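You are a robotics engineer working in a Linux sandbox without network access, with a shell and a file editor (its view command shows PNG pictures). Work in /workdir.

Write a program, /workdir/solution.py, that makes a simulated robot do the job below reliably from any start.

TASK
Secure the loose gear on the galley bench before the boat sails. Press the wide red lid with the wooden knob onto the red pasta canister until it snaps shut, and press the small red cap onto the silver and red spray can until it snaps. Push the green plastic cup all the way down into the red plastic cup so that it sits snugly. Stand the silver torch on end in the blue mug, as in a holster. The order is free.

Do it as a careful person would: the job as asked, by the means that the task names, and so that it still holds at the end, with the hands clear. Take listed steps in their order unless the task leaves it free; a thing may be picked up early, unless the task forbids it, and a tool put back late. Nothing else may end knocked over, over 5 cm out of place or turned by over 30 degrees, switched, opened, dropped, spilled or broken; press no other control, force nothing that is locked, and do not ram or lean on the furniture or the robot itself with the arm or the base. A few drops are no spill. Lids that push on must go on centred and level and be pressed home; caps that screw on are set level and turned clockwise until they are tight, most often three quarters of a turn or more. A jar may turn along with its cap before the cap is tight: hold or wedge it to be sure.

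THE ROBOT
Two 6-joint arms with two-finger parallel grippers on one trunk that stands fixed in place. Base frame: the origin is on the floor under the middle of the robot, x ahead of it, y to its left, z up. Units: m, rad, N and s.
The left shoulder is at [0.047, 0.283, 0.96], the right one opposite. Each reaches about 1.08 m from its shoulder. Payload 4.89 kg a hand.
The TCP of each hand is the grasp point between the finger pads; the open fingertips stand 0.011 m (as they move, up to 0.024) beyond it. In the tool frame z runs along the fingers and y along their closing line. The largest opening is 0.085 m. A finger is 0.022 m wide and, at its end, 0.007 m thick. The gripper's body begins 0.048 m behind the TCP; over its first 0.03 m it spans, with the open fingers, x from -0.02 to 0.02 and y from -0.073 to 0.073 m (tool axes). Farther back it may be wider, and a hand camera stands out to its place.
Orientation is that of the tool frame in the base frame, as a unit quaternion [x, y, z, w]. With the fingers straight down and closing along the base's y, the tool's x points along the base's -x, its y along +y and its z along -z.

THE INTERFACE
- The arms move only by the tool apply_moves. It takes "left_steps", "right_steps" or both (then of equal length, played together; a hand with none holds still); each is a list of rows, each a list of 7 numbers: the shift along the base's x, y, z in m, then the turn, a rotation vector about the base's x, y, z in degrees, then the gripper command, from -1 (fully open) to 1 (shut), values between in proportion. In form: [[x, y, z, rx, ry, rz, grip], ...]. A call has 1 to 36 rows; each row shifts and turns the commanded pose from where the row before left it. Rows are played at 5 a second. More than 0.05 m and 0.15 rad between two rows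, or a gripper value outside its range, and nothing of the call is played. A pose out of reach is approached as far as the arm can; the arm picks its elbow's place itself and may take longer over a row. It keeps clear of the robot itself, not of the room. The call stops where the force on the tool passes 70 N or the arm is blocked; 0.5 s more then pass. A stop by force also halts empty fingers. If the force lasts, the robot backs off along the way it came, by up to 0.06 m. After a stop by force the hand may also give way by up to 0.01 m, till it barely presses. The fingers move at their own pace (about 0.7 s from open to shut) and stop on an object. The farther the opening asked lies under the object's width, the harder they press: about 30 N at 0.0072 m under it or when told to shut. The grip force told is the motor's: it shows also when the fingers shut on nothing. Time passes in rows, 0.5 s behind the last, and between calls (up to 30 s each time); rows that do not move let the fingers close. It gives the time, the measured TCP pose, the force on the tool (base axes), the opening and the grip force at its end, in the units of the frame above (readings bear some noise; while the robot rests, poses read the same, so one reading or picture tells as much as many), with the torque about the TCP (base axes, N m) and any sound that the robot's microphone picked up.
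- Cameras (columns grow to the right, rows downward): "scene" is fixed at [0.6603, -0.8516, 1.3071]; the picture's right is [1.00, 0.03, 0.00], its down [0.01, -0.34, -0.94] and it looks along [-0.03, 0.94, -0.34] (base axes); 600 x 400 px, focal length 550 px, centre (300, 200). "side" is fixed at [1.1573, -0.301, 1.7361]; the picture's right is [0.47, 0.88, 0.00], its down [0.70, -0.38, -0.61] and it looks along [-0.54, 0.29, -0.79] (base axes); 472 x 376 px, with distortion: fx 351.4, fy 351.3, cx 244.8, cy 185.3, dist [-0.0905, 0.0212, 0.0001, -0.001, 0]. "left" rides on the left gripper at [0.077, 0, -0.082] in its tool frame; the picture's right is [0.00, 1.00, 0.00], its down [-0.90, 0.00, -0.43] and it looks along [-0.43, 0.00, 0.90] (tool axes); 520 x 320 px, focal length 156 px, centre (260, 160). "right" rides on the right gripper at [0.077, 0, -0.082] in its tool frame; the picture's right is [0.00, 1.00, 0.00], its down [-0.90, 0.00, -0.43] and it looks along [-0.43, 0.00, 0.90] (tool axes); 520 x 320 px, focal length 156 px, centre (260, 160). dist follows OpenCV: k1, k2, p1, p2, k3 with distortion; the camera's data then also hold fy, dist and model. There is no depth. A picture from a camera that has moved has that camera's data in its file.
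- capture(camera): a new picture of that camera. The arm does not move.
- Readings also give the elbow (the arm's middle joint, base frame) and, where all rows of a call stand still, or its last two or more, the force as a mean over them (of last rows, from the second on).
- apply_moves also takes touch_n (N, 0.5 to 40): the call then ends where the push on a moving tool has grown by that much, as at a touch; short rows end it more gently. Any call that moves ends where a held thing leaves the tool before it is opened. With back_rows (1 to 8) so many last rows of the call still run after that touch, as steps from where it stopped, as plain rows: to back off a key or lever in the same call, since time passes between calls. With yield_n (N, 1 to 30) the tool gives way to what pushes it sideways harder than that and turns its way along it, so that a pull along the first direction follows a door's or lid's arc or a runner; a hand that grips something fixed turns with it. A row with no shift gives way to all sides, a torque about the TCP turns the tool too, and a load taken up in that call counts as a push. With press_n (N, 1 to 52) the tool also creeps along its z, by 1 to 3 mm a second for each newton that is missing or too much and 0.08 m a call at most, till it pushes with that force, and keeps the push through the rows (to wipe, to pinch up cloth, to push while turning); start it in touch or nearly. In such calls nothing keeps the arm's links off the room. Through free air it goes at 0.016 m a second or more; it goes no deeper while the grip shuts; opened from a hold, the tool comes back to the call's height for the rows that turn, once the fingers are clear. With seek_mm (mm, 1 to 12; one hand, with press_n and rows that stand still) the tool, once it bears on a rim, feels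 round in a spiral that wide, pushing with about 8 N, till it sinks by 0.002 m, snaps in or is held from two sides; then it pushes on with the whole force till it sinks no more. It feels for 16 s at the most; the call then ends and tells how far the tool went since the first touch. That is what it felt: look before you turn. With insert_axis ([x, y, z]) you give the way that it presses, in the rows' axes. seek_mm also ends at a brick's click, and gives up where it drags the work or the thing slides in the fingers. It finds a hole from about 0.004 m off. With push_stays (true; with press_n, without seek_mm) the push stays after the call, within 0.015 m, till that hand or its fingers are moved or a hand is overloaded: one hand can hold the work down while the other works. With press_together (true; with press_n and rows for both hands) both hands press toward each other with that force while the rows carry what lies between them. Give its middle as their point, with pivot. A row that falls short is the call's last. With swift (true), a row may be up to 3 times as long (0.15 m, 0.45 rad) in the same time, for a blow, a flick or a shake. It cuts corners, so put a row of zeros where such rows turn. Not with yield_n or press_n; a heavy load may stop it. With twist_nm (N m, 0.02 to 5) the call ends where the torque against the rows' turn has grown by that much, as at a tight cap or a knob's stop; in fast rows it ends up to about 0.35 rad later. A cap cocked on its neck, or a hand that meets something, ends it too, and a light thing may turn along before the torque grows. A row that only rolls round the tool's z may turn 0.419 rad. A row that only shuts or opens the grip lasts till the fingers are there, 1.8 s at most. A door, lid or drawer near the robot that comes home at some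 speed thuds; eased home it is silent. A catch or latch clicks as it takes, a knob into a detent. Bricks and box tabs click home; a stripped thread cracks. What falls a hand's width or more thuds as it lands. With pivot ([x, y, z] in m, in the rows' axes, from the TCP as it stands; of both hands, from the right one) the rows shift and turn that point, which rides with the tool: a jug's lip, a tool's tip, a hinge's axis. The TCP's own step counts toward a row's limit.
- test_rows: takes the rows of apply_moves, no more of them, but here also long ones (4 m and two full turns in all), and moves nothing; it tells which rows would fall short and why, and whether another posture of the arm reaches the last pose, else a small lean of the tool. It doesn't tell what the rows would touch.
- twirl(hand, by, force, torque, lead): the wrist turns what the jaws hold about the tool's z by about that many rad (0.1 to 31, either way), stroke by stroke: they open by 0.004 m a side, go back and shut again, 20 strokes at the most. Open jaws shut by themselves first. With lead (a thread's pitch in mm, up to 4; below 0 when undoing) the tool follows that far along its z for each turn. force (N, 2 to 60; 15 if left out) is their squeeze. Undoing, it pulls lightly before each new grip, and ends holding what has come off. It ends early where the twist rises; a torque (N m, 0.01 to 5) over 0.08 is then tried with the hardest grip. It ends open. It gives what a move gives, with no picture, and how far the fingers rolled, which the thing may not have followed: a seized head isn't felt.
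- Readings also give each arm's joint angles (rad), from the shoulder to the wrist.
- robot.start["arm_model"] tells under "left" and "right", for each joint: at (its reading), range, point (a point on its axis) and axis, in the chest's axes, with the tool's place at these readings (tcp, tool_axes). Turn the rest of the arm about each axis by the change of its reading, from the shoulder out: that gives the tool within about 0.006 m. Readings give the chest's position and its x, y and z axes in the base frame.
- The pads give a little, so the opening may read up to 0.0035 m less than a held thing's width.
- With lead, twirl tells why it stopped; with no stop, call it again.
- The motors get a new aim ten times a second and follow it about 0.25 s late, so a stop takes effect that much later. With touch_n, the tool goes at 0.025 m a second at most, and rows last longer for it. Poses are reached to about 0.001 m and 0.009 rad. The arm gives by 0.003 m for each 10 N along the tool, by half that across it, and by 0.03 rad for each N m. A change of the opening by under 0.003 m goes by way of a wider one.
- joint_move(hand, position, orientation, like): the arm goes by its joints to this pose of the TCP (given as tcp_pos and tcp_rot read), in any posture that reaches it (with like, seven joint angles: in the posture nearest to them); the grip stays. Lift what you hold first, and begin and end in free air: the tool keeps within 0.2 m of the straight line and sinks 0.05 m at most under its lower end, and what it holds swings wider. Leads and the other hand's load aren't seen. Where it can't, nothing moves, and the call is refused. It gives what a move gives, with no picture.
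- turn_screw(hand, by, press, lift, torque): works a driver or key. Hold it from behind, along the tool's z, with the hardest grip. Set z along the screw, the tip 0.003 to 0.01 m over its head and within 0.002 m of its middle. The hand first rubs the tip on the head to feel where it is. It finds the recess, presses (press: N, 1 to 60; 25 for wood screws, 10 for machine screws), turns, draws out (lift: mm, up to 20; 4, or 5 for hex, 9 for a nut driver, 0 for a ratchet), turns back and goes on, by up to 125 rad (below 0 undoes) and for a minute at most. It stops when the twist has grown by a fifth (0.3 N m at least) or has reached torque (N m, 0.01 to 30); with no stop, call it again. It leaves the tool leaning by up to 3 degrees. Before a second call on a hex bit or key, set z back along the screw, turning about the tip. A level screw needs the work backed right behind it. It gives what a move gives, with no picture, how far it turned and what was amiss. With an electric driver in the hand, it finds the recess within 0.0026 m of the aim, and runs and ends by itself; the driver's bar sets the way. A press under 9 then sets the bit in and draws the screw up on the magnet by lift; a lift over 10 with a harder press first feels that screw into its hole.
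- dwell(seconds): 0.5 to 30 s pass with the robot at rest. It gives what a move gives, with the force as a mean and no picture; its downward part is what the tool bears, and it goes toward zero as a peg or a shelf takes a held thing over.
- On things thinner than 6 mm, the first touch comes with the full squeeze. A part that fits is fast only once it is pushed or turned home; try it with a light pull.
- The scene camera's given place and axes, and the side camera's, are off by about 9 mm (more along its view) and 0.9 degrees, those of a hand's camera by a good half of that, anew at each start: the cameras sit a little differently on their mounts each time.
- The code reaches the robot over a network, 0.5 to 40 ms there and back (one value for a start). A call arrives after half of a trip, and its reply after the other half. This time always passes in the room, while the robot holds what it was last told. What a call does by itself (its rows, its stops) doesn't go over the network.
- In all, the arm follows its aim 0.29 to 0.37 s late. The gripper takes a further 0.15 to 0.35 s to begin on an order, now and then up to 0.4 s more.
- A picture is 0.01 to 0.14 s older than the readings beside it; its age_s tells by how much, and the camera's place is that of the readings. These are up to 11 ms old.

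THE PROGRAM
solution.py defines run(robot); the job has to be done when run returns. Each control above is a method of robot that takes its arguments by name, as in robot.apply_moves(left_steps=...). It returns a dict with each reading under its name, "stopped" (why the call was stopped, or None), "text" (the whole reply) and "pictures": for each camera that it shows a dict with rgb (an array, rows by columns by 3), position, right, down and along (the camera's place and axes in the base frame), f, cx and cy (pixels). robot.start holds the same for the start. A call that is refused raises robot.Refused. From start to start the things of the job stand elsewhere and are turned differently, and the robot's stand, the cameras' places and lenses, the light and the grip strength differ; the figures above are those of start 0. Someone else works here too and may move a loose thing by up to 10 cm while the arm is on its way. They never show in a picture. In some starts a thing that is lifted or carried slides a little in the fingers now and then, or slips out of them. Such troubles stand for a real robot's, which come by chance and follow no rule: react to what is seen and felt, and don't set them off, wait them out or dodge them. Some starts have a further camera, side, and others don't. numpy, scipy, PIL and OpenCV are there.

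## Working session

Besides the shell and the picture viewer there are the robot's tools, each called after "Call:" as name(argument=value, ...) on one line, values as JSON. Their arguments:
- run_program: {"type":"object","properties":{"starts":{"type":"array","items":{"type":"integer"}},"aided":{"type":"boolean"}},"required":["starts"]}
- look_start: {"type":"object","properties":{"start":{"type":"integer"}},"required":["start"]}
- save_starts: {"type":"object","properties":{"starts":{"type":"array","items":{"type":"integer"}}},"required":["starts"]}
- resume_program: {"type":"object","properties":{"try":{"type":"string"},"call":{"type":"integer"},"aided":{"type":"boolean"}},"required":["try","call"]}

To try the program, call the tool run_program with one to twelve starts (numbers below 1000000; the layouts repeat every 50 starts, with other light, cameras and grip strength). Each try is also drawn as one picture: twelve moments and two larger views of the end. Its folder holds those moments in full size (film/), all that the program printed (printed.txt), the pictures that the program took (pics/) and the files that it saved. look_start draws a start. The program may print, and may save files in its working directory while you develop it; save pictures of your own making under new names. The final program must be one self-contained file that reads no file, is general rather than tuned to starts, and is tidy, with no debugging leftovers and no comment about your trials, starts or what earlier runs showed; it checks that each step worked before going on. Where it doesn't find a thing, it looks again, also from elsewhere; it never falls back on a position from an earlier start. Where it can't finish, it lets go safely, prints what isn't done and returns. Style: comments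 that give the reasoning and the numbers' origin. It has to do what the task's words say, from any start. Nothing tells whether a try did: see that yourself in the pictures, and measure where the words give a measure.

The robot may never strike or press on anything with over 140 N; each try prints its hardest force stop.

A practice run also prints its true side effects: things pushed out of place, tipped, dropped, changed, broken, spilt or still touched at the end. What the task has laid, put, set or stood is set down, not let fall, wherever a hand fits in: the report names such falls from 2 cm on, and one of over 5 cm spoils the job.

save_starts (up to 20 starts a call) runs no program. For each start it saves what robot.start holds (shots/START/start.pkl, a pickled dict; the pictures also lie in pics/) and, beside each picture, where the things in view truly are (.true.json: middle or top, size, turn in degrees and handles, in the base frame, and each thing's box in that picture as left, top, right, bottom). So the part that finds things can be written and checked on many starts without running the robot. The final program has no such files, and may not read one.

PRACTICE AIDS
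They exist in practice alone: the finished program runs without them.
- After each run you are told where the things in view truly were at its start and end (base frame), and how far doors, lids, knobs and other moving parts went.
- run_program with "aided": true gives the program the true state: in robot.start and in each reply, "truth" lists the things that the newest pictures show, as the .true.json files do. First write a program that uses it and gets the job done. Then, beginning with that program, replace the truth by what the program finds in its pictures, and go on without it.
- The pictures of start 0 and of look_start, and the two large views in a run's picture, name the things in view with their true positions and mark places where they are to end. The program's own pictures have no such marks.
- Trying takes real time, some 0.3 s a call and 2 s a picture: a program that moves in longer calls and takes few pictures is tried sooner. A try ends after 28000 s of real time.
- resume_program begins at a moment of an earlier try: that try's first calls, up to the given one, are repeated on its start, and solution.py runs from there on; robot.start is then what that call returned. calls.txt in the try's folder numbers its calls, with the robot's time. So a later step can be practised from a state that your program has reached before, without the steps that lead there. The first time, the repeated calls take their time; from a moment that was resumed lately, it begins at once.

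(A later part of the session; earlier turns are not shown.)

```bash
cd /workdir && cat src/40_plan.py src/50_bench.py
```

```text
# ---------------------------------------------------------------- choosing poses

@dataclass(frozen=True)
class Job:
    """A thing to be put on or into another.  Heights count from each one's foot."""
    text: str
    kind: Kind
    target: Kind
    seat: float           # the height on the target where the thing's foot ends
    hold: float           # the height where the fingers take the thing
    width: float          # how wide it is there
    room: float           # how far below that the fingertips may reach
    opening: float        # of the fingers, on their way in and out
    push: float           # the force that brings it home
    lead: float           # how far above its seat the target already guides it
    fit: str              # "snap", "snug" or "loose"
    tips: tuple = None    # for pressing on top of a lid: the fingers' opening and the height they meet


# The torch stands on its wide head, and is held just behind its switch, where its weight
# twists it least in the fingers.
JOBS = [
    Job("press the wide lid onto the pasta canister", LID, CANISTER, seat=0.1215, hold=0.038, width=0.021,
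        room=0.0115, opening=0.06, push=15, lead=0.008, fit="snap", tips=(0.045, 0.023)),
    Job("press the cap onto the spray can", CAP, CAN, seat=0.13, hold=0.026, width=0.066,
        room=0.02, opening=FULL_OPENING, push=22, lead=0.008, fit="snap", tips=(0.01, 0.046)),
    Job("stand the torch in the mug", TORCH, MUG, seat=0.004, hold=0.106, width=0.028,
        room=0.022, opening=0.07, push=2.5, lead=0.03, fit="loose"),
    Job("push the green cup into the red cup", GREEN_CUP, RED_CUP, seat=0.0445, hold=0.092, width=0.0735,
        room=0.03, opening=FULL_OPENING, push=18, lead=0.052, fit="snug"),
]
YAWS = np.radians(np.arange(0, 360, 10))
LEANS = np.radians(np.arange(-75, 76, 7.5))


def strain(hand, poses, opening, things, clutter, held=None, handled=()):
    """How ill each pose suits the arm: 0 is easy, infinite is out of reach or in collision.

    held is a thing in the tool frame.  The things in handled stand in for those of their
    kinds; the fingers and the held thing may touch them, and the hand may come closer.
    """
    angles, wrist = posture(hand, poses)
    margins = np.nan_to_num(np.minimum(angles - JOINT_RANGES[:, 0], JOINT_RANGES[:, 1] - angles), nan=-1).min(axis=1)
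    balls = [HAND_BALLS, finger_balls(opening)]
    if held:
        balls.append(np.pad(held.surface(), ((0, 0), (0, 1))))
    balls = np.vstack(balls)
    centres = np.concatenate([wrist, poses[:, None, :3] + balls[:, :3] @ tool_axes(poses).transpose(0, 2, 1)], axis=1)
    radii = np.append([WRIST_RADIUS] * wrist.shape[1], balls[:, 3])
    body = wrist.shape[1] + len(HAND_BALLS)
    gaps = (centres[:, :body, 2] - radii[:body] - BENCH).min(axis=1)
    for thing in things:
        if all(thing.kind is not other.kind for other in handled):
            gaps = np.minimum(gaps, (thing.distance(centres, with_handle=True) - radii).min(axis=1))
    for thing in handled:
        gaps = np.minimum(gaps, 2 * (thing.distance(centres[:, :body], with_handle=True) - radii[:body]).min(axis=1))
    cost = ramp(margins, 0.4, 0) ** 2 + 3 * ramp(gaps, 0.035, 0) ** 2
    if clutter:
        spread = np.where(np.arange(len(radii)) < body, 0.7 * radii, radii + 0.01)[:, None]
        tops = np.array([clutter.top(centres + spread * way) for way in level(np.arange(4) * np.pi / 2)])
        sunk = ramp((tops > BENCH) * (tops + 0.015 + radii - centres[..., 2]), 0, 0.04)
        cost += 0.5 * sunk[..., :body].max(axis=0).sum(axis=1)
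        # A thing must be taken where it is, but the fingers can choose its freer sides.
        cost += 2 * sunk[..., body:body + 6].mean(axis=(0, 2)) if handled else sunk[..., body:].max(axis=(0, 2))
    return np.where((margins > 0) & (gaps > 0.003), cost, np.inf)


def highest(hand, pose, height):
    """The pose raised to a height, or as near to it as the arm reaches."""
    poses = raised(pose, np.linspace(0, max(height - pose[2], 0), 20))
    reached = np.nan_to_num(posture(hand, poses)[0][:, 2]) > JOINT_RANGES[2, 0] + 0.1
    return poses[max(np.cumprod(reached).sum() - 1, 0)]


def route(hand, start, goal, cost_of):
    """The cheapest way to a pose: straight up, across, straight down.  Gives its corners, or None.

    The last joint can't turn all round, so the yaw may have to go the long way.  At the end of
    its reach the arm may have to draw in first, and a leaning hand to straighten before it turns.
    """
    best, best_cost = None, np.inf
    nearest = np.round((start[3] - goal[3]) / (2 * np.pi))
    shoulder = np.array([0.06, 0.42 if hand == "left" else -0.42])
    for vias, turns, rise in product(([], [0.5], [0.2, 0.8]), (0, 1, -1), (0, 0.03, 0.06, 0.1, 0.15)):
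        end = goal + [0, 0, 0, 2 * np.pi * (nearest + turns), 0]
        height = max(start[2], end[2]) + rise
        first, last = highest(hand, start, height), highest(hand, end, height)
        middles = between(first, last, vias)
        middles[:, 2] = height
        offsets = middles[:, :2] - shoulder
        middles[:, :2] = shoulder + unit(offsets) * np.minimum(np.linalg.norm(offsets, axis=1, keepdims=True), 0.7)
        if len(vias) == 2:
            middles[:, 3:] = (start[3], 0), (end[3], 0)
        corners = [start, first, *middles, last, end]
        sizes = np.linalg.norm(np.diff(corners, axis=0) * [1, 1, 1, 0.12, 0.2], axis=1)
        if sizes.sum() >= best_cost or abs(end[3] - start[3]) > 7:
            continue
        poses = np.vstack([between(a, b, np.linspace(0, 1, 2 + int(size / 0.015)))
                           for a, b, size in zip(corners, corners[1:], sizes)])
        costs = cost_of(poses)
        # The arm is at the start already: if that is tight, it only must not get worse.
        leaving = np.cumprod(np.isinf(costs)).astype(bool) & (np.arange(len(poses)) < 2 + sizes[0] / 0.015)
        cost = sizes.sum() + 0.1 * costs[~leaving].sum()
        if cost < best_cost and np.nanmax(np.abs(np.diff(posture(hand, poses)[0], axis=0))) < 1:
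            best, best_cost = corners, cost
    return best


def square_yaws(thing):
    """The yaws at which the fingers close square to a thing's axis: all, if it is upright."""
    yaws = bearing(thing.axis) + YAWS
    return yaws[np.abs(level(yaws + np.pi / 2) @ thing.axis) < 0.1]


def grasps(job, thing):
    """The poses from which the fingers can take the thing."""
    point = thing.at(job.hold)
    room = job.room if thing.upright else point[2] - BENCH - 0.003
    poses = np.array([(*point, yaw, lean) for yaw, lean in product(square_yaws(thing), LEANS)])
    # Draw back till the fingertips' lower corners (a finger is 0.022 m wide) clear what lies below.
    sin, cos = np.abs(np.sin(poses[:, 4])), np.cos(poses[:, 4])
    back = np.maximum(finger_reach(job.width) - (room - 0.011 * sin) / cos, 0)
    poses[:, :3] -= back[:, None] * tool_axes(poses)[..., 2]
    return poses[back < finger_reach(job.width) - 0.004]


def in_tool(thing, pose):
    tool = tool_axes(pose)
    return thing.moved(tool.T, -tool.T @ pose[:3])


def placings(held, goal, *yaws):
    """The poses that bring a held thing into the goal's place, one for each of these or of all its square yaws."""
    poses = np.outer(yaws or square_yaws(goal), [0, 0, 0, 1, 0])
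    lean = np.arctan2(-held.axis[0], -held.axis[2]) - np.arctan2(level(poses[:, 3]) @ goal.axis, goal.axis[2])
    poses[:, 4] = (lean + np.pi) % (2 * np.pi) - np.pi
    poses[:, :3] = goal.foot - tool_axes(poses) @ held.foot
    return poses


# ---------------------------------------------------------------- finding one's way about the bench

# In the order in which they are sought: each one found is masked out for those that look like it.
KINDS = [GREEN_CUP, CANISTER, LID, MUG, RED_CUP, CAP, CAN, TORCH]
WHOLE_BENCH = (0.42, -0.6), (1.1, 0.68)       # as far as the arms reach
LIKELY, SURE = 0.35, 0.5                      # worth a closer look; not reached by any look-alike
# Poses of the right hand that show its half of the bench from all sides; the left mirrors them.
SURVEY = np.array([(0.60, -0.22, 1.22, 0, 0), (0.84, -0.20, 1.15, 0, 0.26), (0.66, -0.40, 1.12, -1.3, -0.26),
                   (0.70, -0.17, 1.12, 1.3, 0), (0.62, -0.24, 1.13, 2.6, -0.35)])
PARKED = np.array([0.38, -0.55, 1.25, 0, 0])


def for_hand(hand, pose):
    return pose * [1, -1, 1, -1, 1] if hand == "left" else pose


class Bench:
    """What is known of the bench, and how the arms move and look about on it."""

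    def __init__(self, robot):
        self.robot = robot
        self.arms = [Arm(robot, hand) for hand in HANDS]
        self.things = {}              # by kind: where it was last seen; held and lost things are left out
        self.lost = {}                # by kind: where to begin looking for it
        self.views = {}               # by kind: pictures that show it where it is now
        self.rounds = 0               # how often the whole bench was looked over
        self.clutter = None
        self.cloth = None             # where the dish cloth lay at first

    @property
    def holder(self):
        return next((arm for arm in self.arms if arm.held), None)

    def other(self, arm):
        return self.arms[1 - self.arms.index(arm)]

    def costs(self, arm, poses, opening=None, held=None, handled=()):
        return strain(arm.hand, poses, arm.opening if opening is None else opening, self.things.values(),
                      self.clutter, held or arm.held, handled)

    def go(self, arm, goal):
        """Takes the arm to a pose through free air, with the other parked unless loaded; gives whether it could."""
        corners = route(arm.hand, arm.pose, goal, lambda poses: self.costs(arm, poses))
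        if corners is None:
            return False
        if not self.other(arm).held:
            self.park(self.other(arm))
        arm.move(*corners)
        return True

    def travel(self, arm, goal):
        if not self.go(arm, goal):
            raise Trouble(f"the {arm.hand} arm has no clear way")

    def park(self, arm):
        parked = for_hand(arm.hand, PARKED)
        if np.linalg.norm(arm.tcp - parked[:3]) > 0.02:
            corners = route(arm.hand, arm.pose, parked, lambda poses: self.costs(arm, poses))
            if corners is None:
                raise Trouble(f"the {arm.hand} arm has no clear way back")
            arm.move(*corners)

    def rise(self, arm, height):
        arm.move(highest(arm.hand, arm.pose, height))

    def about(self, arm, tcp, tool):
        """The things that can hide one another, with the arm's load as it is at this pose."""
        return [*self.things.values(), *([arm.held.moved(tool, tcp)] if arm.held else [])]

    def shown(self, arm, thing, pose):
        """How many points of a thing's outline the arm's camera would see from a pose."""
        tcp, tool = pose[:3], tool_axes(pose)
        return len(Sight(arm.camera, tcp, tool, arm.opening, self.about(arm, tcp, tool)).shows(thing)[0])

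    def look(self, arm):
        picture = self.robot.capture(camera=arm.hand)["pictures"][arm.hand]
        return View(arm.camera, picture, arm.opening, self.about(arm, arm.tcp, arm.tool))

    def look_at(self, arm, thing, height, turns, count):
        """Pictures of a thing from so many sides, with the TCP at a height and one of these (yaw, lean)."""
        poses = np.array([(*(thing.middle + away * level(way))[:2], height, *turn_)
                          for way, away, turn_ in product(YAWS[::3], (0.07, 0.12, 0.18), turns)])
        costs = self.costs(arm, poses)
        poses, costs = poses[costs < 3], costs[costs < 3]
        rays = poses[:, :3] + tool_axes(poses) @ arm.camera.place - thing.middle
        merits = [self.shown(arm, thing, pose) for pose in poses] / dot(rays, rays) ** 0.25 / (1 + costs)
        views = []
        for pose in poses[peaks(unit(rays), merits, count + 2, 0.6)]:
            if len(views) < count and self.go(arm, pose):
                views.append(self.look(arm))
        return views

    def look_all_round(self):
        """Pictures of the whole bench, each time from somewhat different places."""
        aside = 0.06 * min(self.rounds, 1) * level(2.4 * self.rounds)
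        self.rounds += 1
        views = []
        for arm in [self.holder] if self.holder else self.arms:
            for pose in SURVEY:
                pose = for_hand(arm.hand, pose + [*aside, 0, 0])
                pose[2] = max(pose[2], arm.safe_height)
                if arm.held:
                    pose[4] = arm.pose[4]
                if self.go(arm, pose):
                    views.append(self.look(arm))
        return views

    def survey(self):
        """Finds the things, and by them how the cameras sit on the hands."""
        views, cameras = self.look_all_round(), [arm.camera for arm in self.arms]
        # A wrong guess or two is outvoted here, and the true cameras then tell right from wrong.
        painted = [kind for kind in KINDS if kind.painted]
        guesses = [thing for kind in painted for thing in standing(kind, views, *WHOLE_BENCH)[:1]]
        fit(guesses, views, cameras=cameras, reaches=(8, 6, 4, 3, 2))
        for kind in KINDS:
            self.find(kind, views, *WHOLE_BENCH)
            for view in views:
                view.things = list(self.things.values())
        fitted = fit(self.things.values(), views, cameras=cameras, reaches=(3, 2, 2))
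        self.things = {thing.kind: thing for thing, _ in fitted}
        self.clutter = Clutter(views, list(self.things.values()))
        self.cloth = cloth_place(views, *WHOLE_BENCH)

    def find(self, kind, views, low, high):
        """Seeks a thing between two corners of the bench: as it is kept, fallen over, or on its target."""
        job = next((job for job in JOBS if job.kind is kind), None)
        rivals = [thing for thing in self.things.values() if thing.kind is not kind and thing.foot[2] < BENCH + 0.03]
        ways = [lying, standing] if kind is TORCH else [standing, lying]
        best, sureness = None, LIKELY
        for way in ways if job and self.clutter else ways[:1]:      # only what was handled can have fallen over
            for candidate in way(kind, views, low, high) if sureness < SURE else ():
                if any(rival.distance(candidate.middle) < 0.01 for rival in rivals):
                    continue
                thing, sure = best_of([candidate], views)
                if thing and self.clutter:                # what was there all along is a look-alike
                    sure -= 0.2 * np.mean(self.clutter.top(thing.surface()) > BENCH + 0.02)
                if sure > sureness:
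                    best, sureness = thing, sure
        if job and job.target in self.things and sureness < SURE:
            thing, sure = best_of(perched(kind, self.things[job.target], job.seat, views), views, LOOSE)
            if sure > sureness and covering(thing, views) > 0.5:
                best = thing
        if best:
            self.note(best, views)
        return best is not None

    def note(self, thing, views=()):
        self.things[thing.kind], self.views[thing.kind] = thing, list(views)
        self.lost.pop(thing.kind, None)

    def lose(self, kind):
        self.lost[kind] = self.things.pop(kind).middle

    def locate(self, kind):
        """Finds a lost thing, first round its last place and then on the whole bench; gives whether it did."""
        if kind in self.lost:
            place = self.lost.pop(kind)
            arm = self.holder or self.arms[int(place[1] < 0)]
            turns = [arm.pose[3:]] if arm.held else list(product(YAWS[::9], (0, 0.45)))
            views = self.look_at(arm, Thing(kind, np.append(place[:2], BENCH), UP), arm.safe_height, turns, 3)
            if views:                 # it may have been moved by 0.1 m, or have rolled somewhat farther
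                self.find(kind, views, place[:2] - 0.16, place[:2] + 0.16)
        if kind not in self.things:
            views = self.look_all_round()
            return bool(views) and self.find(kind, views, *WHOLE_BENCH)
        return True

    def confirm(self, kind, view):
        """Checks in a new picture that a thing is still there, and betters its place."""
        thing = self.things[kind]
        if len(view.shows(thing)[0]) < 30:
            return
        views = [view] + [v for v in self.views[kind] if np.linalg.norm(v.eye - thing.middle) < 0.3]
        if abs(thing.axis[2]) < 0.2:
            # A lying thing's long sides fit just as well when it is shifted along them or turned round.
            thing = refit(thing, [laid(kind, thing.middle + shift * thing.axis, bearing(thing.axis) + flip)
                                  for shift, flip in product(np.arange(-0.06, 0.061, 0.005), (0, np.pi))], [view])[0]
        if fit([thing], [view])[0][1] < 0.4:
            self.lose(kind)
            raise Trouble(f"the {kind.name} is not where it was")
        # Older pictures help only if the thing has not been moved since.
        (thing, _), = fit([thing], [view])
        views = [v for v in views if v is view or fit([thing], [v], 0 * ON_BENCH, reaches=(2,))[0][1] > 0.4]
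        self.note(fit([thing], views, reaches=(3, 2, 2))[0][0], views)

    def measure_load(self, arm, view):
        """Sees whether the load has slid or swung in the fingers."""
        if arm.emptied:
            raise Trouble(f"the {arm.held.kind.name} has slipped out of the fingers")
        load, (x, y, z) = arm.load, arm.tool.T
        # Between the pads it can only swing about the closing line and slide across it, mostly down.
        freedom = block_diag([0.004 * x, 0.001 * y, 0.004 * z], [0.01 * x, 0.06 * y, 0.01 * z])
        swings = [turn(angle * y) for angle in np.radians(np.arange(-42, 43, 6))]
        slides = [aside * np.cross(y, UP) - down * UP
                  for aside, down in product((-0.008, 0, 0.008), np.arange(-0.015, 0.066, 0.005))]
        poses = [load.moved(swing, arm.tcp - swing @ arm.tcp + slide) for swing, slide in product(swings, slides)]
        seen, sure = refit(load, poses, [view], freedom)
        # The grasp itself tells the place better than one picture does, unless that differs by over 4 mm.
        if sure > LIKELY and max(np.linalg.norm(seen.at(h) - load.at(h)) for h in (0, load.kind.height)) > 0.004:
            arm.hold(seen)

    def resting_places(self, kind, near):
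        """Ways to stand or lay a thing on free parts of the bench, behind its rail; the nearest first."""
        places = grid((0.62, -0.45), (0.92, 0.46), 0.04, BENCH).reshape(-1, 3)
        others = [thing for thing in self.things.values() if thing.kind is not kind]
        for place in sorted(places, key=lambda place: np.linalg.norm((place - near)[:2])):
            ways = [laid(kind, place, yaw) for yaw in YAWS[::3]] if kind is TORCH else [Thing(kind, place, UP)]
            for thing in ways:
                points = thing.surface()
                if (self.clutter.top(points).max() <= BENCH
                        and all(other.distance(points, with_handle=True).min() > 0.03 for other in others)):
                    yield thing
```

```bash
cd /workdir && cat src/20_vision.py
```

```text
# ---------------------------------------------------------------- pictures

SIGHT = 0.55          # farther off, a hand camera has under 0.3 pixels to the mm


def finger_reach(opening):
    """How far the fingertips stand beyond the TCP: 0.011 m wide open, 0.024 m shut."""
    return 0.024 - 0.013 * (opening / FULL_OPENING) ** 2.5


def picture_pose(picture):
    return np.array(picture["position"], float), np.array([picture[k] for k in ("right", "down", "along")], float).T


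class Camera:
    """A hand camera: its lens, its told place on the tool, and how far it truly sits from there."""

    def __init__(self, picture, tcp, tool):
        eye, axes = picture_pose(picture)
        self.place, self.axes = tool.T @ (eye - tcp), tool.T @ axes
        self.focal, self.shape = picture["f"], picture["rgb"].shape[:2]
        self.centre = np.array([picture["cx"], picture["cy"]]) - 0.5   # pixels count from their middles
        self.error = np.zeros(6)       # shift and rotation vector, in the camera's axes


class Sight:
    """What a hand camera would have before it at a pose of the tool, with these things about."""

    def __init__(self, camera, tcp, tool, opening, things):
        self.camera, self.tcp, self.tool, self.opening, self.things = camera, tcp, tool, opening, things

    @property
    def eye(self):
        return self.tcp + self.tool @ (self.camera.place + self.camera.axes @ self.camera.error[:3])

    @property
    def axes(self):
        return self.tool @ self.camera.axes @ turn(self.camera.error[3:])

    def project(self, points):
        local = (points - self.eye) @ self.axes
        return self.camera.focal * local[..., :2] / np.maximum(local[..., 2:], 1e-3) + self.camera.centre

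    def sees(self, points):
        """Whether the points are ahead of the camera and near enough to make things out."""
        rays = points - self.eye
        return (np.linalg.norm(rays, axis=-1) < SIGHT) & (unit(rays) @ self.axes[:, 2] > 0.35)

    def others(self, kind):
        return [thing for thing in self.things if thing.kind is not kind]

    def clear(self, things=()):
        """1 where the picture shows the room; 0 on the border, the own fingers and these things."""
        half, tip = self.opening / 2, finger_reach(self.opening)
        # Each part is the hull of rectangles (half width in x, y from, y to, z) in the tool frame.
        pad = [(0.012, half, half + 0.008, tip), (0.014, half, half + 0.016, tip - 0.038)]
        links = [(0.019, half - 0.004, half + 0.022, tip - 0.038), (0.02, 0.006, 0.075, -0.085)]
        palm = [(0.021, 0.0, 0.03, -0.051), (0.038, 0.0, 0.038, -0.075)]
        hulls = [self.tcp + [(x, side * y, z) for w, *ys, z in part for x in (-w, w) for y in ys] @ self.tool.T
                 for part, side in product((pad, links, palm), (1, -1))]
        eye, ahead = self.eye, self.axes[:, 2]
        hulls += [outline(t.kind, t.foot[None], t.axis[None], eye, 0.01)[2] for t in things]
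        clear = np.zeros(self.camera.shape, np.uint8)
        clear[1:-1, 1:-1] = 1
        for points in hulls:
            points = points[(points - eye) @ ahead > 0.01]
            if len(points):
                cv2.fillConvexPoly(clear, cv2.convexHull(self.project(points).astype(np.int32)), 0)
        return cv2.erode(clear, np.ones((5, 5), np.uint8))

    def trace(self, kind, feet, axes, gap, clear):
        """The outlines in the clear part of the picture: placement, height, point, pixel, outward direction."""
        which, heights, points, normals = outline(kind, feet, axes, self.eye, gap)
        pixels = self.project(points)
        seen = pick(clear, pixels) > 0
        return which[seen], heights[seen], points[seen], pixels[seen], unit(normals[seen] @ self.axes[:, :2])

    def shows(self, thing):
        """The part of a thing's outline that nothing hides: points, pixels, outward directions."""
        _, _, points, pixels, out = self.trace(thing.kind, thing.foot[None], thing.axis[None], 0.003, self.clear())
        rays = points[:, None] + np.linspace(0.02, 0.9, 30)[:, None] * (self.eye - points)[:, None]
        free = self.sees(points)
        for other in self.others(thing.kind):
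            free &= other.distance(rays).min(axis=1, initial=1.0) > 0.002
        return points[free], pixels[free], out[free]


class View(Sight):
    """A picture of a hand camera, with what the searches need of it."""

    def __init__(self, camera, picture, opening, things):
        eye, axes = picture_pose(picture)
        tool = axes @ camera.axes.T
        super().__init__(camera, eye - tool @ camera.place, tool, opening, things)

        # The bench is the bright, nearly grey part of any picture: it sets white.
        rgb = picture["rgb"].astype(np.float32)
        grey = rgb[(rgb.min(axis=2) > 0.7 * rgb.max(axis=2)) & (rgb.max(axis=2) > 90)]
        red, green, blue = cv2.split(rgb / (np.median(grey, axis=0) if len(grey) > 500 else 200.0))
        self.tones = cv2.merge([(red + green + blue) / 3, red - green, blue - green])
        value = np.maximum(np.maximum(red, green), blue) + 0.05
        dx, dy = (cv2.Sobel(blur(self.tones, 0.6), -1, *order, scale=1 / 8) for order in ((1, 0), (0, 1)))
        steep = dot(dx, dx) + dot(dy, dy)
        # The way that edges run, as a doubled angle, so that crossing edges cancel in a blur.
        self.grain = cv2.merge([dot(dx, dx) - dot(dy, dy), 2 * dot(dx, dy)]) / (steep + 0.03 ** 2)[..., None]
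        busy, greyish = ramp(np.sqrt(steep), 0.015, 0.045), ramp(np.abs(red - blue) / value, 0.4, 0.2)
        self.colours = {
            # Varnished wood is as far from grey as the red things, but has more green than blue.
            "red": ramp((red - green) / value, 0.15, 0.4) * ramp((blue - green) / value, -0.22, -0.1),
            "green": ramp((green - np.maximum(red, blue)) / value, 0.05, 0.2),
            "blue": ramp((blue - red) / value, 0.1, 0.3),
            # Bare metal is grey like the bench, but full of highlights.
            "silver": greyish * busy,
        }
        plain = (busy < 0.5) & (np.abs(self.tones[..., 1:]).max(axis=2) < 0.15) & (self.tones[..., 0] > 0.45)
        self.bare = cv2.erode(plain.astype(np.uint8), np.ones((5, 5), np.uint8))


def blur(image, width):
    return cv2.GaussianBlur(image, (0, 0), width)


def pick(image, pixels):
    """The nearest pixels' values; beyond the picture, those of its border."""
    column = np.clip(pixels[..., 0] + 0.5, 0, image.shape[1] - 1).astype(int)
    row = np.clip(pixels[..., 1] + 0.5, 0, image.shape[0] - 1).astype(int)
    return image[row, column]


# ---------------------------------------------------------------- fitting outlines to edges

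# How a thing may differ from its given pose: rows of (shift, rotation vector).
ON_BENCH = np.diag([0.05, 0.05, 0, 0, 0, 0.5])
LOOSE = np.diag([0.01, 0.01, 0.01, 0.15, 0.15, 0])
ON_MOUNT = np.array([0.005] * 3 + [0.008] * 3)          # a camera: about 5 mm and half a degree


def edges(view, thing, reach):
    """Looks for the thing's edge within reach pixels of each outline point that nothing hides.

    Gives the points, their outward pixel directions, how far out the edge lies and how sure it is.
    """
    points, pixels, out = view.shows(thing)
    if not len(points):
        return points, out, np.zeros(0), np.zeros(0)
    step = 0.25
    offsets = np.arange(-reach - 2, reach + 2 + step, step)
    across = (pixels[:, None] + offsets[:, None] * out[:, None]).astype(np.float32)
    tones = cv2.remap(view.tones, across, None, cv2.INTER_CUBIC, borderMode=cv2.BORDER_REPLICATE)
    # Shadows and gloss shift a coloured thing's brightness edge, but not its colour edge.
    weights = [1.0 if thing.kind.colour == "silver" else 0.35, 1.0, 1.0]
    slope = np.linalg.norm(ndimage.gaussian_filter1d(tones, 0.6 / step, axis=1, order=1) * weights, axis=2) / step
    crests = (slope > np.roll(slope, 1, axis=1)) & (slope >= np.roll(slope, -1, axis=1)) & (np.abs(offsets) <= reach)
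    merit = crests * slope * np.exp(-0.5 * (offsets / reach) ** 2)
    rows, best = np.arange(len(points)), np.clip(merit.argmax(axis=1), 1, len(offsets) - 2)
    before, top, after = (slope[rows, best + k] for k in (-1, 0, 1))
    vertex = np.clip(0.5 * (before - after) / np.minimum(before - 2 * top + after, -1e-9), -1, 1)
    return points, out, offsets[best] + step * vertex, ramp(merit[rows, best], 0.01, 0.05)


def fit(things, views, freedom=ON_BENCH, cameras=(), reaches=(5, 3, 2, 2, 2)):
    """Moves the things, and the given cameras on their mounts, till the outlines lie on the edges.

    Gives the things as fitted, each with its support: the share of its outline that then
    has an edge within a pixel, or from close by within the profile's own error of 1.2 mm.
    """
    things = list(things)
    scale = block_diag(*[freedom.T] * len(things), *[np.diag(ON_MOUNT)] * len(cameras))
    gone = np.concatenate([np.zeros(6 * len(things))] + [camera.error / ON_MOUNT for camera in cameras])
    for reach in reaches:
        parts = []
        for view, (k, thing) in product(views, enumerate(things)):
            points, out, miss, sure = edges(view, thing, reach)
            # How the outline moves along its normal, in pixels, as the point moves in space.
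            axes, rays = view.axes, points - view.eye
            local = rays @ axes
            push = view.camera.focal / local[:, 2:] * np.c_[out, -dot(out, local[:, :2]) / local[:, 2]] @ axes.T
            slope = np.zeros((len(points), len(scale)))
            slope[:, 6 * k:6 * k + 6] = np.c_[push, np.cross(points - thing.middle, push)]
            if view.camera in cameras:
                m = 6 * (len(things) + cameras.index(view.camera))
                slope[:, m:m + 6] = -np.c_[push @ axes, np.cross(rays, push) @ axes]
            slack = np.maximum(0.0012 * view.camera.focal / local[:, 2], 1.0)
            parts.append((slope @ scale, miss, sure, slack, np.full(len(miss), k)))
        slope, miss, sure, slack, owner = (np.concatenate(column) for column in zip(*parts))
        step = np.zeros(len(scale))
        for width in reach * np.array([1.0, 0.5, 0.3, 0.25]):      # Cauchy weights, ever narrower
            weighted = slope.T * sure / (1 + ((miss - slope @ step) / width) ** 2)
            step = np.linalg.solve(weighted @ slope + np.eye(len(scale)), weighted @ miss - gone)
        gone += step
        changes = (scale @ step).reshape(-1, 6)
        for k, (thing, change) in enumerate(zip(things, changes)):
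            rotation = turn(change[3:])
            things[k] = thing.moved(rotation, thing.middle + change[:3] - rotation @ thing.middle)
        for camera, change in zip(cameras, changes[len(things):]):
            camera.error += change
    good = sure * (np.abs(miss - slope @ step) < slack)
    return [(thing, good[owner == k].sum() / max(np.sum(owner == k), 30)) for k, thing in enumerate(things)]


# ---------------------------------------------------------------- searching

def likeness(kind, feet, axes, views, slack, masked=True):
    """For each placement, how well the pictures show the kind there, up to 1.

    An edge runs along the outline and, where the thing is painted, its colour lies inside
    and not outside.  slack is how many pixels the outline may be off.
    """
    gap = 0.003 * slack ** 1.5
    total, count = np.zeros((2, len(feet)))
    for view in views:
        near = np.nonzero(view.sees(feet + kind.height / 2 * axes))[0]
        clear = view.clear(view.others(kind) if masked else ())
        which, heights, _, pixels, out = view.trace(kind, feet[near], axes[near], gap, clear)
        doubled = np.c_[out[:, 0] ** 2 - out[:, 1] ** 2, 2 * out[:, 0] * out[:, 1]]
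        edge = dot(pick(blur(view.grain, slack / 2), pixels), doubled)
        colour = blur(view.colours[kind.colour], slack / 2)
        contrast = pick(colour, pixels - slack * out) * (1 - pick(colour, pixels + (slack + 1) * out))
        total += np.bincount(near[which], np.where(heights < kind.painted, contrast * (1 + edge) / 2, edge), len(feet))
        count += np.bincount(near[which], minlength=len(feet))
    return total / (count + 0.1 / gap)      # 0.1 m of outline in doubt: a glimpse can't be sure


def grid(low, high, cell, height):
    xs, ys = np.meshgrid(*(np.arange(a, b, cell) for a, b in zip(low, high)), indexing="ij")
    return np.stack([xs, ys, np.full_like(xs, height)], axis=-1)


def peaks(places, scores, count, apart):
    """The indices of the best scores whose places lie that far apart."""
    best, scores = [], scores.copy()
    while len(best) < count and scores.max(initial=0) > 0:
        best.append(scores.argmax())
        scores[np.linalg.norm(places - places[best[-1]], axis=1) < apart] = 0
    return best


def standing(kind, views, low, high, axis=UP):
    """The likeliest places for a kind to stand between two corners of the bench, best first."""
    places = grid(low, high, 0.016, BENCH + kind.height * (axis[2] < 0)).reshape(-1, 3)
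    around = np.array(list(product((-1, 0, 1), (-1, 0, 1), [0])))
    for slack, count, apart, step in ((4, 40, 0.02, 0.008), (3, 20, 0.02, 0.004), (2, 4, 0.04, 0)):
        scores = likeness(kind, places, np.tile(axis, (len(places), 1)), views, slack)
        feet = places[peaks(places, scores, count, apart)]
        places = (feet[:, None] + step * around).reshape(-1, 3)
    return [Thing(kind, foot, axis) for foot in feet]


def lying(kind, views, low, high):
    """The likeliest ways for a kind to lie between two corners of the bench.

    A lying thing is low, so the pictures agree on it in a plan at the height of its axis.
    There it is a patch of its colour that ends on all sides, unlike the rack or the cloth.
    """
    cell, margin = 0.004, 0.12
    points = grid(np.subtract(low, margin), np.add(high, margin), cell, BENCH + 0.9 * kind.radius)
    total, weight = np.zeros((2, *points.shape[:2]))
    for view in views:
        pixels, rays = view.project(points), points - view.eye
        seen = pick(view.clear(view.others(kind)), pixels) * view.sees(points) / dot(rays, rays)
        total, weight = total + seen * pick(view.colours[kind.colour], pixels), weight + seen
    plan, known = total / np.maximum(weight, 1e-6), (weight > 0).astype(float)

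    def mean(window):
        sums, counts = (cv2.filter2D(image, -1, window.astype(float)) for image in (plan, known))
        return sums / np.maximum(counts, 0.7 * window.sum())

    offsets = grid([-margin] * 2, [margin + cell / 2] * 2, cell, 0)
    yaws, scores = np.radians(np.arange(0, 180, 7.5)), []
    for yaw in yaws:
        along, across = offsets @ level(yaw), offsets @ level(yaw + np.pi / 2)
        beyond, beside = np.abs(along) - kind.height / 2, np.abs(across) - kind.r.mean()
        rim = np.abs(np.maximum(beyond, beside) - 0.02) < 0.01
        sides = [(beside > beyond) & (across > 0), (beside > beyond) & (across < 0), beyond > beside]
        scores.append(mean((beyond < 0) & (beside < 0)) - np.max([mean(rim & side) for side in sides], axis=0))
    inner = np.all((points[..., :2] >= low) & (points[..., :2] <= high), axis=-1)
    places, yaws, scores = points[inner], yaws[np.argmax(scores, axis=0)][inner], np.max(scores, axis=0)[inner]
    # Shadows blur the patch, so the outline has the last word on its place and on which end is which.
    steps, found = np.arange(-2, 3), []
    for i in peaks(places, scores, 4, 0.06):
        shifts = [0.008 * a * level(yaws[i]) + 0.004 * b * level(yaws[i] + np.pi / 2) for a, b in product(steps, steps)]
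        found += likeliest([laid(kind, places[i] + shift, yaws[i] + 0.1 * swing + flip)
                            for shift, swing, flip in product(shifts, steps, (0, np.pi))], views)[:2]
    return found


def likeliest(poses, views):
    """Of many poses of one thing, a few unlike ones that the pictures show best."""
    kind, feet, axes = poses[0].kind, np.array([p.foot for p in poses]), np.array([p.axis for p in poses])
    scores = likeness(kind, feet, axes, views, 3, masked=False)
    return [poses[i] for i in peaks(np.c_[feet, feet + kind.height * axes], scores, 4, 0.012)]


def perched(kind, target, seat, views):
    """The likeliest ways for a kind to sit on its target: home, skewed on the rim, or leaning inside."""
    skews = [(0, 0), (0.008, 0), (0.02, 0), (0, 0.1), (0.008, 0.2), (0.008, -0.2), (0.014, -0.45)]
    poses = [Thing(kind, target.at(height) + away * way, unit(UP + slope * way))
             for height, way, (away, slope) in product(np.arange(seat, target.kind.height + 0.004, 0.007),
                                                       level(np.arange(12) * np.pi / 6), skews)]
    return poses[:1] + likeliest(poses, views)


def covering(thing, views):
    """How much of a painted thing's top shows its colour.  It tells a lid from the bare rim below it."""
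    kind = thing.kind
    ring = thing.at(min(kind.height, kind.painted)) + 0.6 * kind.radius * level(np.arange(12) * np.pi / 6)
    shares = [pick(view.colours[kind.colour], pixels)[pick(view.clear(), pixels) > 0]
              for view in views for pixels in [view.project(ring)]]
    return np.concatenate(shares + [[0.0]]).mean() if kind.painted else 1.0


def best_of(candidates, views, freedom=ON_BENCH, reaches=(5, 3, 2, 2, 2)):
    """Fits each candidate to the pictures; gives the best and how sure it is, up to 1."""
    best, sureness = None, 0.0
    for candidate in candidates:
        (thing, support), = fit([candidate], views, freedom, reaches=reaches)
        look = likeness(thing.kind, thing.foot[None], thing.axis[None], views, 2, masked=False)[0]
        if support * look > sureness ** 2:
            best, sureness = thing, np.sqrt(support * look)
    return best, sureness


def refit(thing, rivals, views, freedom=ON_BENCH):
    """Fits a thing where it is thought to be, unless it fits ill there and clearly better in a rival pose."""
    (seen, support), = fit([thing], views, freedom)
    if support > 0.9:
        return seen, support
    seen, sure = best_of([thing], views, freedom)
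    other, surer = best_of(likeliest(rivals, views), views, freedom)
    return (other, surer) if surer > sure + 0.08 else (seen or thing, sure)


def checks(views, floor):
    """The dish cloth's blue checks on a plan of the bench with cells of 3 mm, and where that plan is seen."""
    seen = np.array([pick(view.clear(view.things), view.project(floor)) * view.sees(floor) for view in views])
    blue = np.array([pick(view.colours["blue"], view.project(floor)) for view in views])
    plan = (seen * blue).sum(axis=0) / np.maximum(seen.sum(axis=0), 1)
    return ndimage.white_tophat(plan, 7), seen.any(axis=0)          # what is wider than 21 mm is no check


def cloth_place(views, low, high):
    """The middle of the largest checked patch between two corners of the bench, or None."""
    floor = grid(low, high, 0.003, BENCH)
    patches, count = ndimage.label(blur(checks(views, floor)[0], 4) > 0.05)
    largest = patches == 1 + np.bincount(patches.ravel(), minlength=2)[1:].argmax()
    if largest.sum() < 900:           # a seventh of the cloth, which is 0.24 m square
        return None
    hull = cv2.moments(cv2.convexHull(floor[largest][:, :2].astype(np.float32)))    # things may stand on it
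    return np.array([hull["m10"] / hull["m00"], hull["m01"] / hull["m00"], BENCH])


def cloth_stayed(place, before, after):
    """Whether the checks round a place are the same in earlier and later pictures."""
    floor = grid(place[:2] - 0.09, place[:2] + 0.09, 0.003, BENCH)
    (old, seen), (new, still_seen) = checks(before, floor), checks(after, floor)
    old, new = (blur(plan, 0.7)[seen & still_seen] for plan in (old, new))
    return unit(old) @ unit(new) > 0.9


def cloth_at(view, point):
    """Whether a picture shows the cloth's blue within 0.03 m of a point in the air."""
    around = point + 0.01 * np.array(list(product(range(-3, 4), repeat=3)))
    return pick(view.colours["blue"], view.project(around)).mean() > 0.03


class Clutter:
    """Where things other than the job's may stand on the bench, and how high.

    The bench is free where the pictures show it bare, or agree on a flat pattern like the
    cloth's.  What is dark or hidden counts as clutter too, so it is shunned, not forbidden.
    """

    CELL, LOW, HIGH = 0.004, (0.1, -0.9), (1.3, 0.9)

    def __init__(self, views, things):
        floor = grid(self.LOW, self.HIGH, self.CELL, BENCH)
        seen, bare, patterns = [], [], []
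        for view in views:
            pixels = view.project(floor)
            brightness = pick(view.tones[..., 0], pixels)
            seen.append(pick(view.clear(things), pixels) * view.sees(floor))
            bare.append(seen[-1] * pick(view.bare, pixels))
            patterns.append(seen[-1] * (blur(brightness, 1.0) - blur(brightness, 3.0)))
        votes, everyone = 0, sum(patterns)
        for plain, own in zip(bare, patterns):
            rest = everyone - own
            agreement = blur(own * rest, 3.0) / np.sqrt(blur(own * own, 3.0) * blur(rest * rest, 3.0) + 1e-8)
            votes = votes + (plain | (agreement > 0.75))
        taken = votes <= 0.4 * sum(seen)
        for thing in things:                   # these are known better, and will move
            taken &= thing.distance(floor + 0.01 * UP, with_handle=True) > 0.03
        # The dish rack is the tallest clutter within reach; the bottles stand along the back.
        ahead = floor[..., 0]
        self.heights = ndimage.median_filter(taken, 7) * np.where(ahead < 1.04, 0.12, 0.26)
        # Near the robot there is only the low rail of the bench's edge, and then its own stand.
        self.heights[ahead < 0.6] = 0.01
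        self.heights[ahead < 0.25] = 0.26
        self.heights = ndimage.maximum_filter(self.heights, 7)

    def top(self, points):
        return BENCH + pick(self.heights.T, (points[..., :2] - self.LOW) / self.CELL)
```

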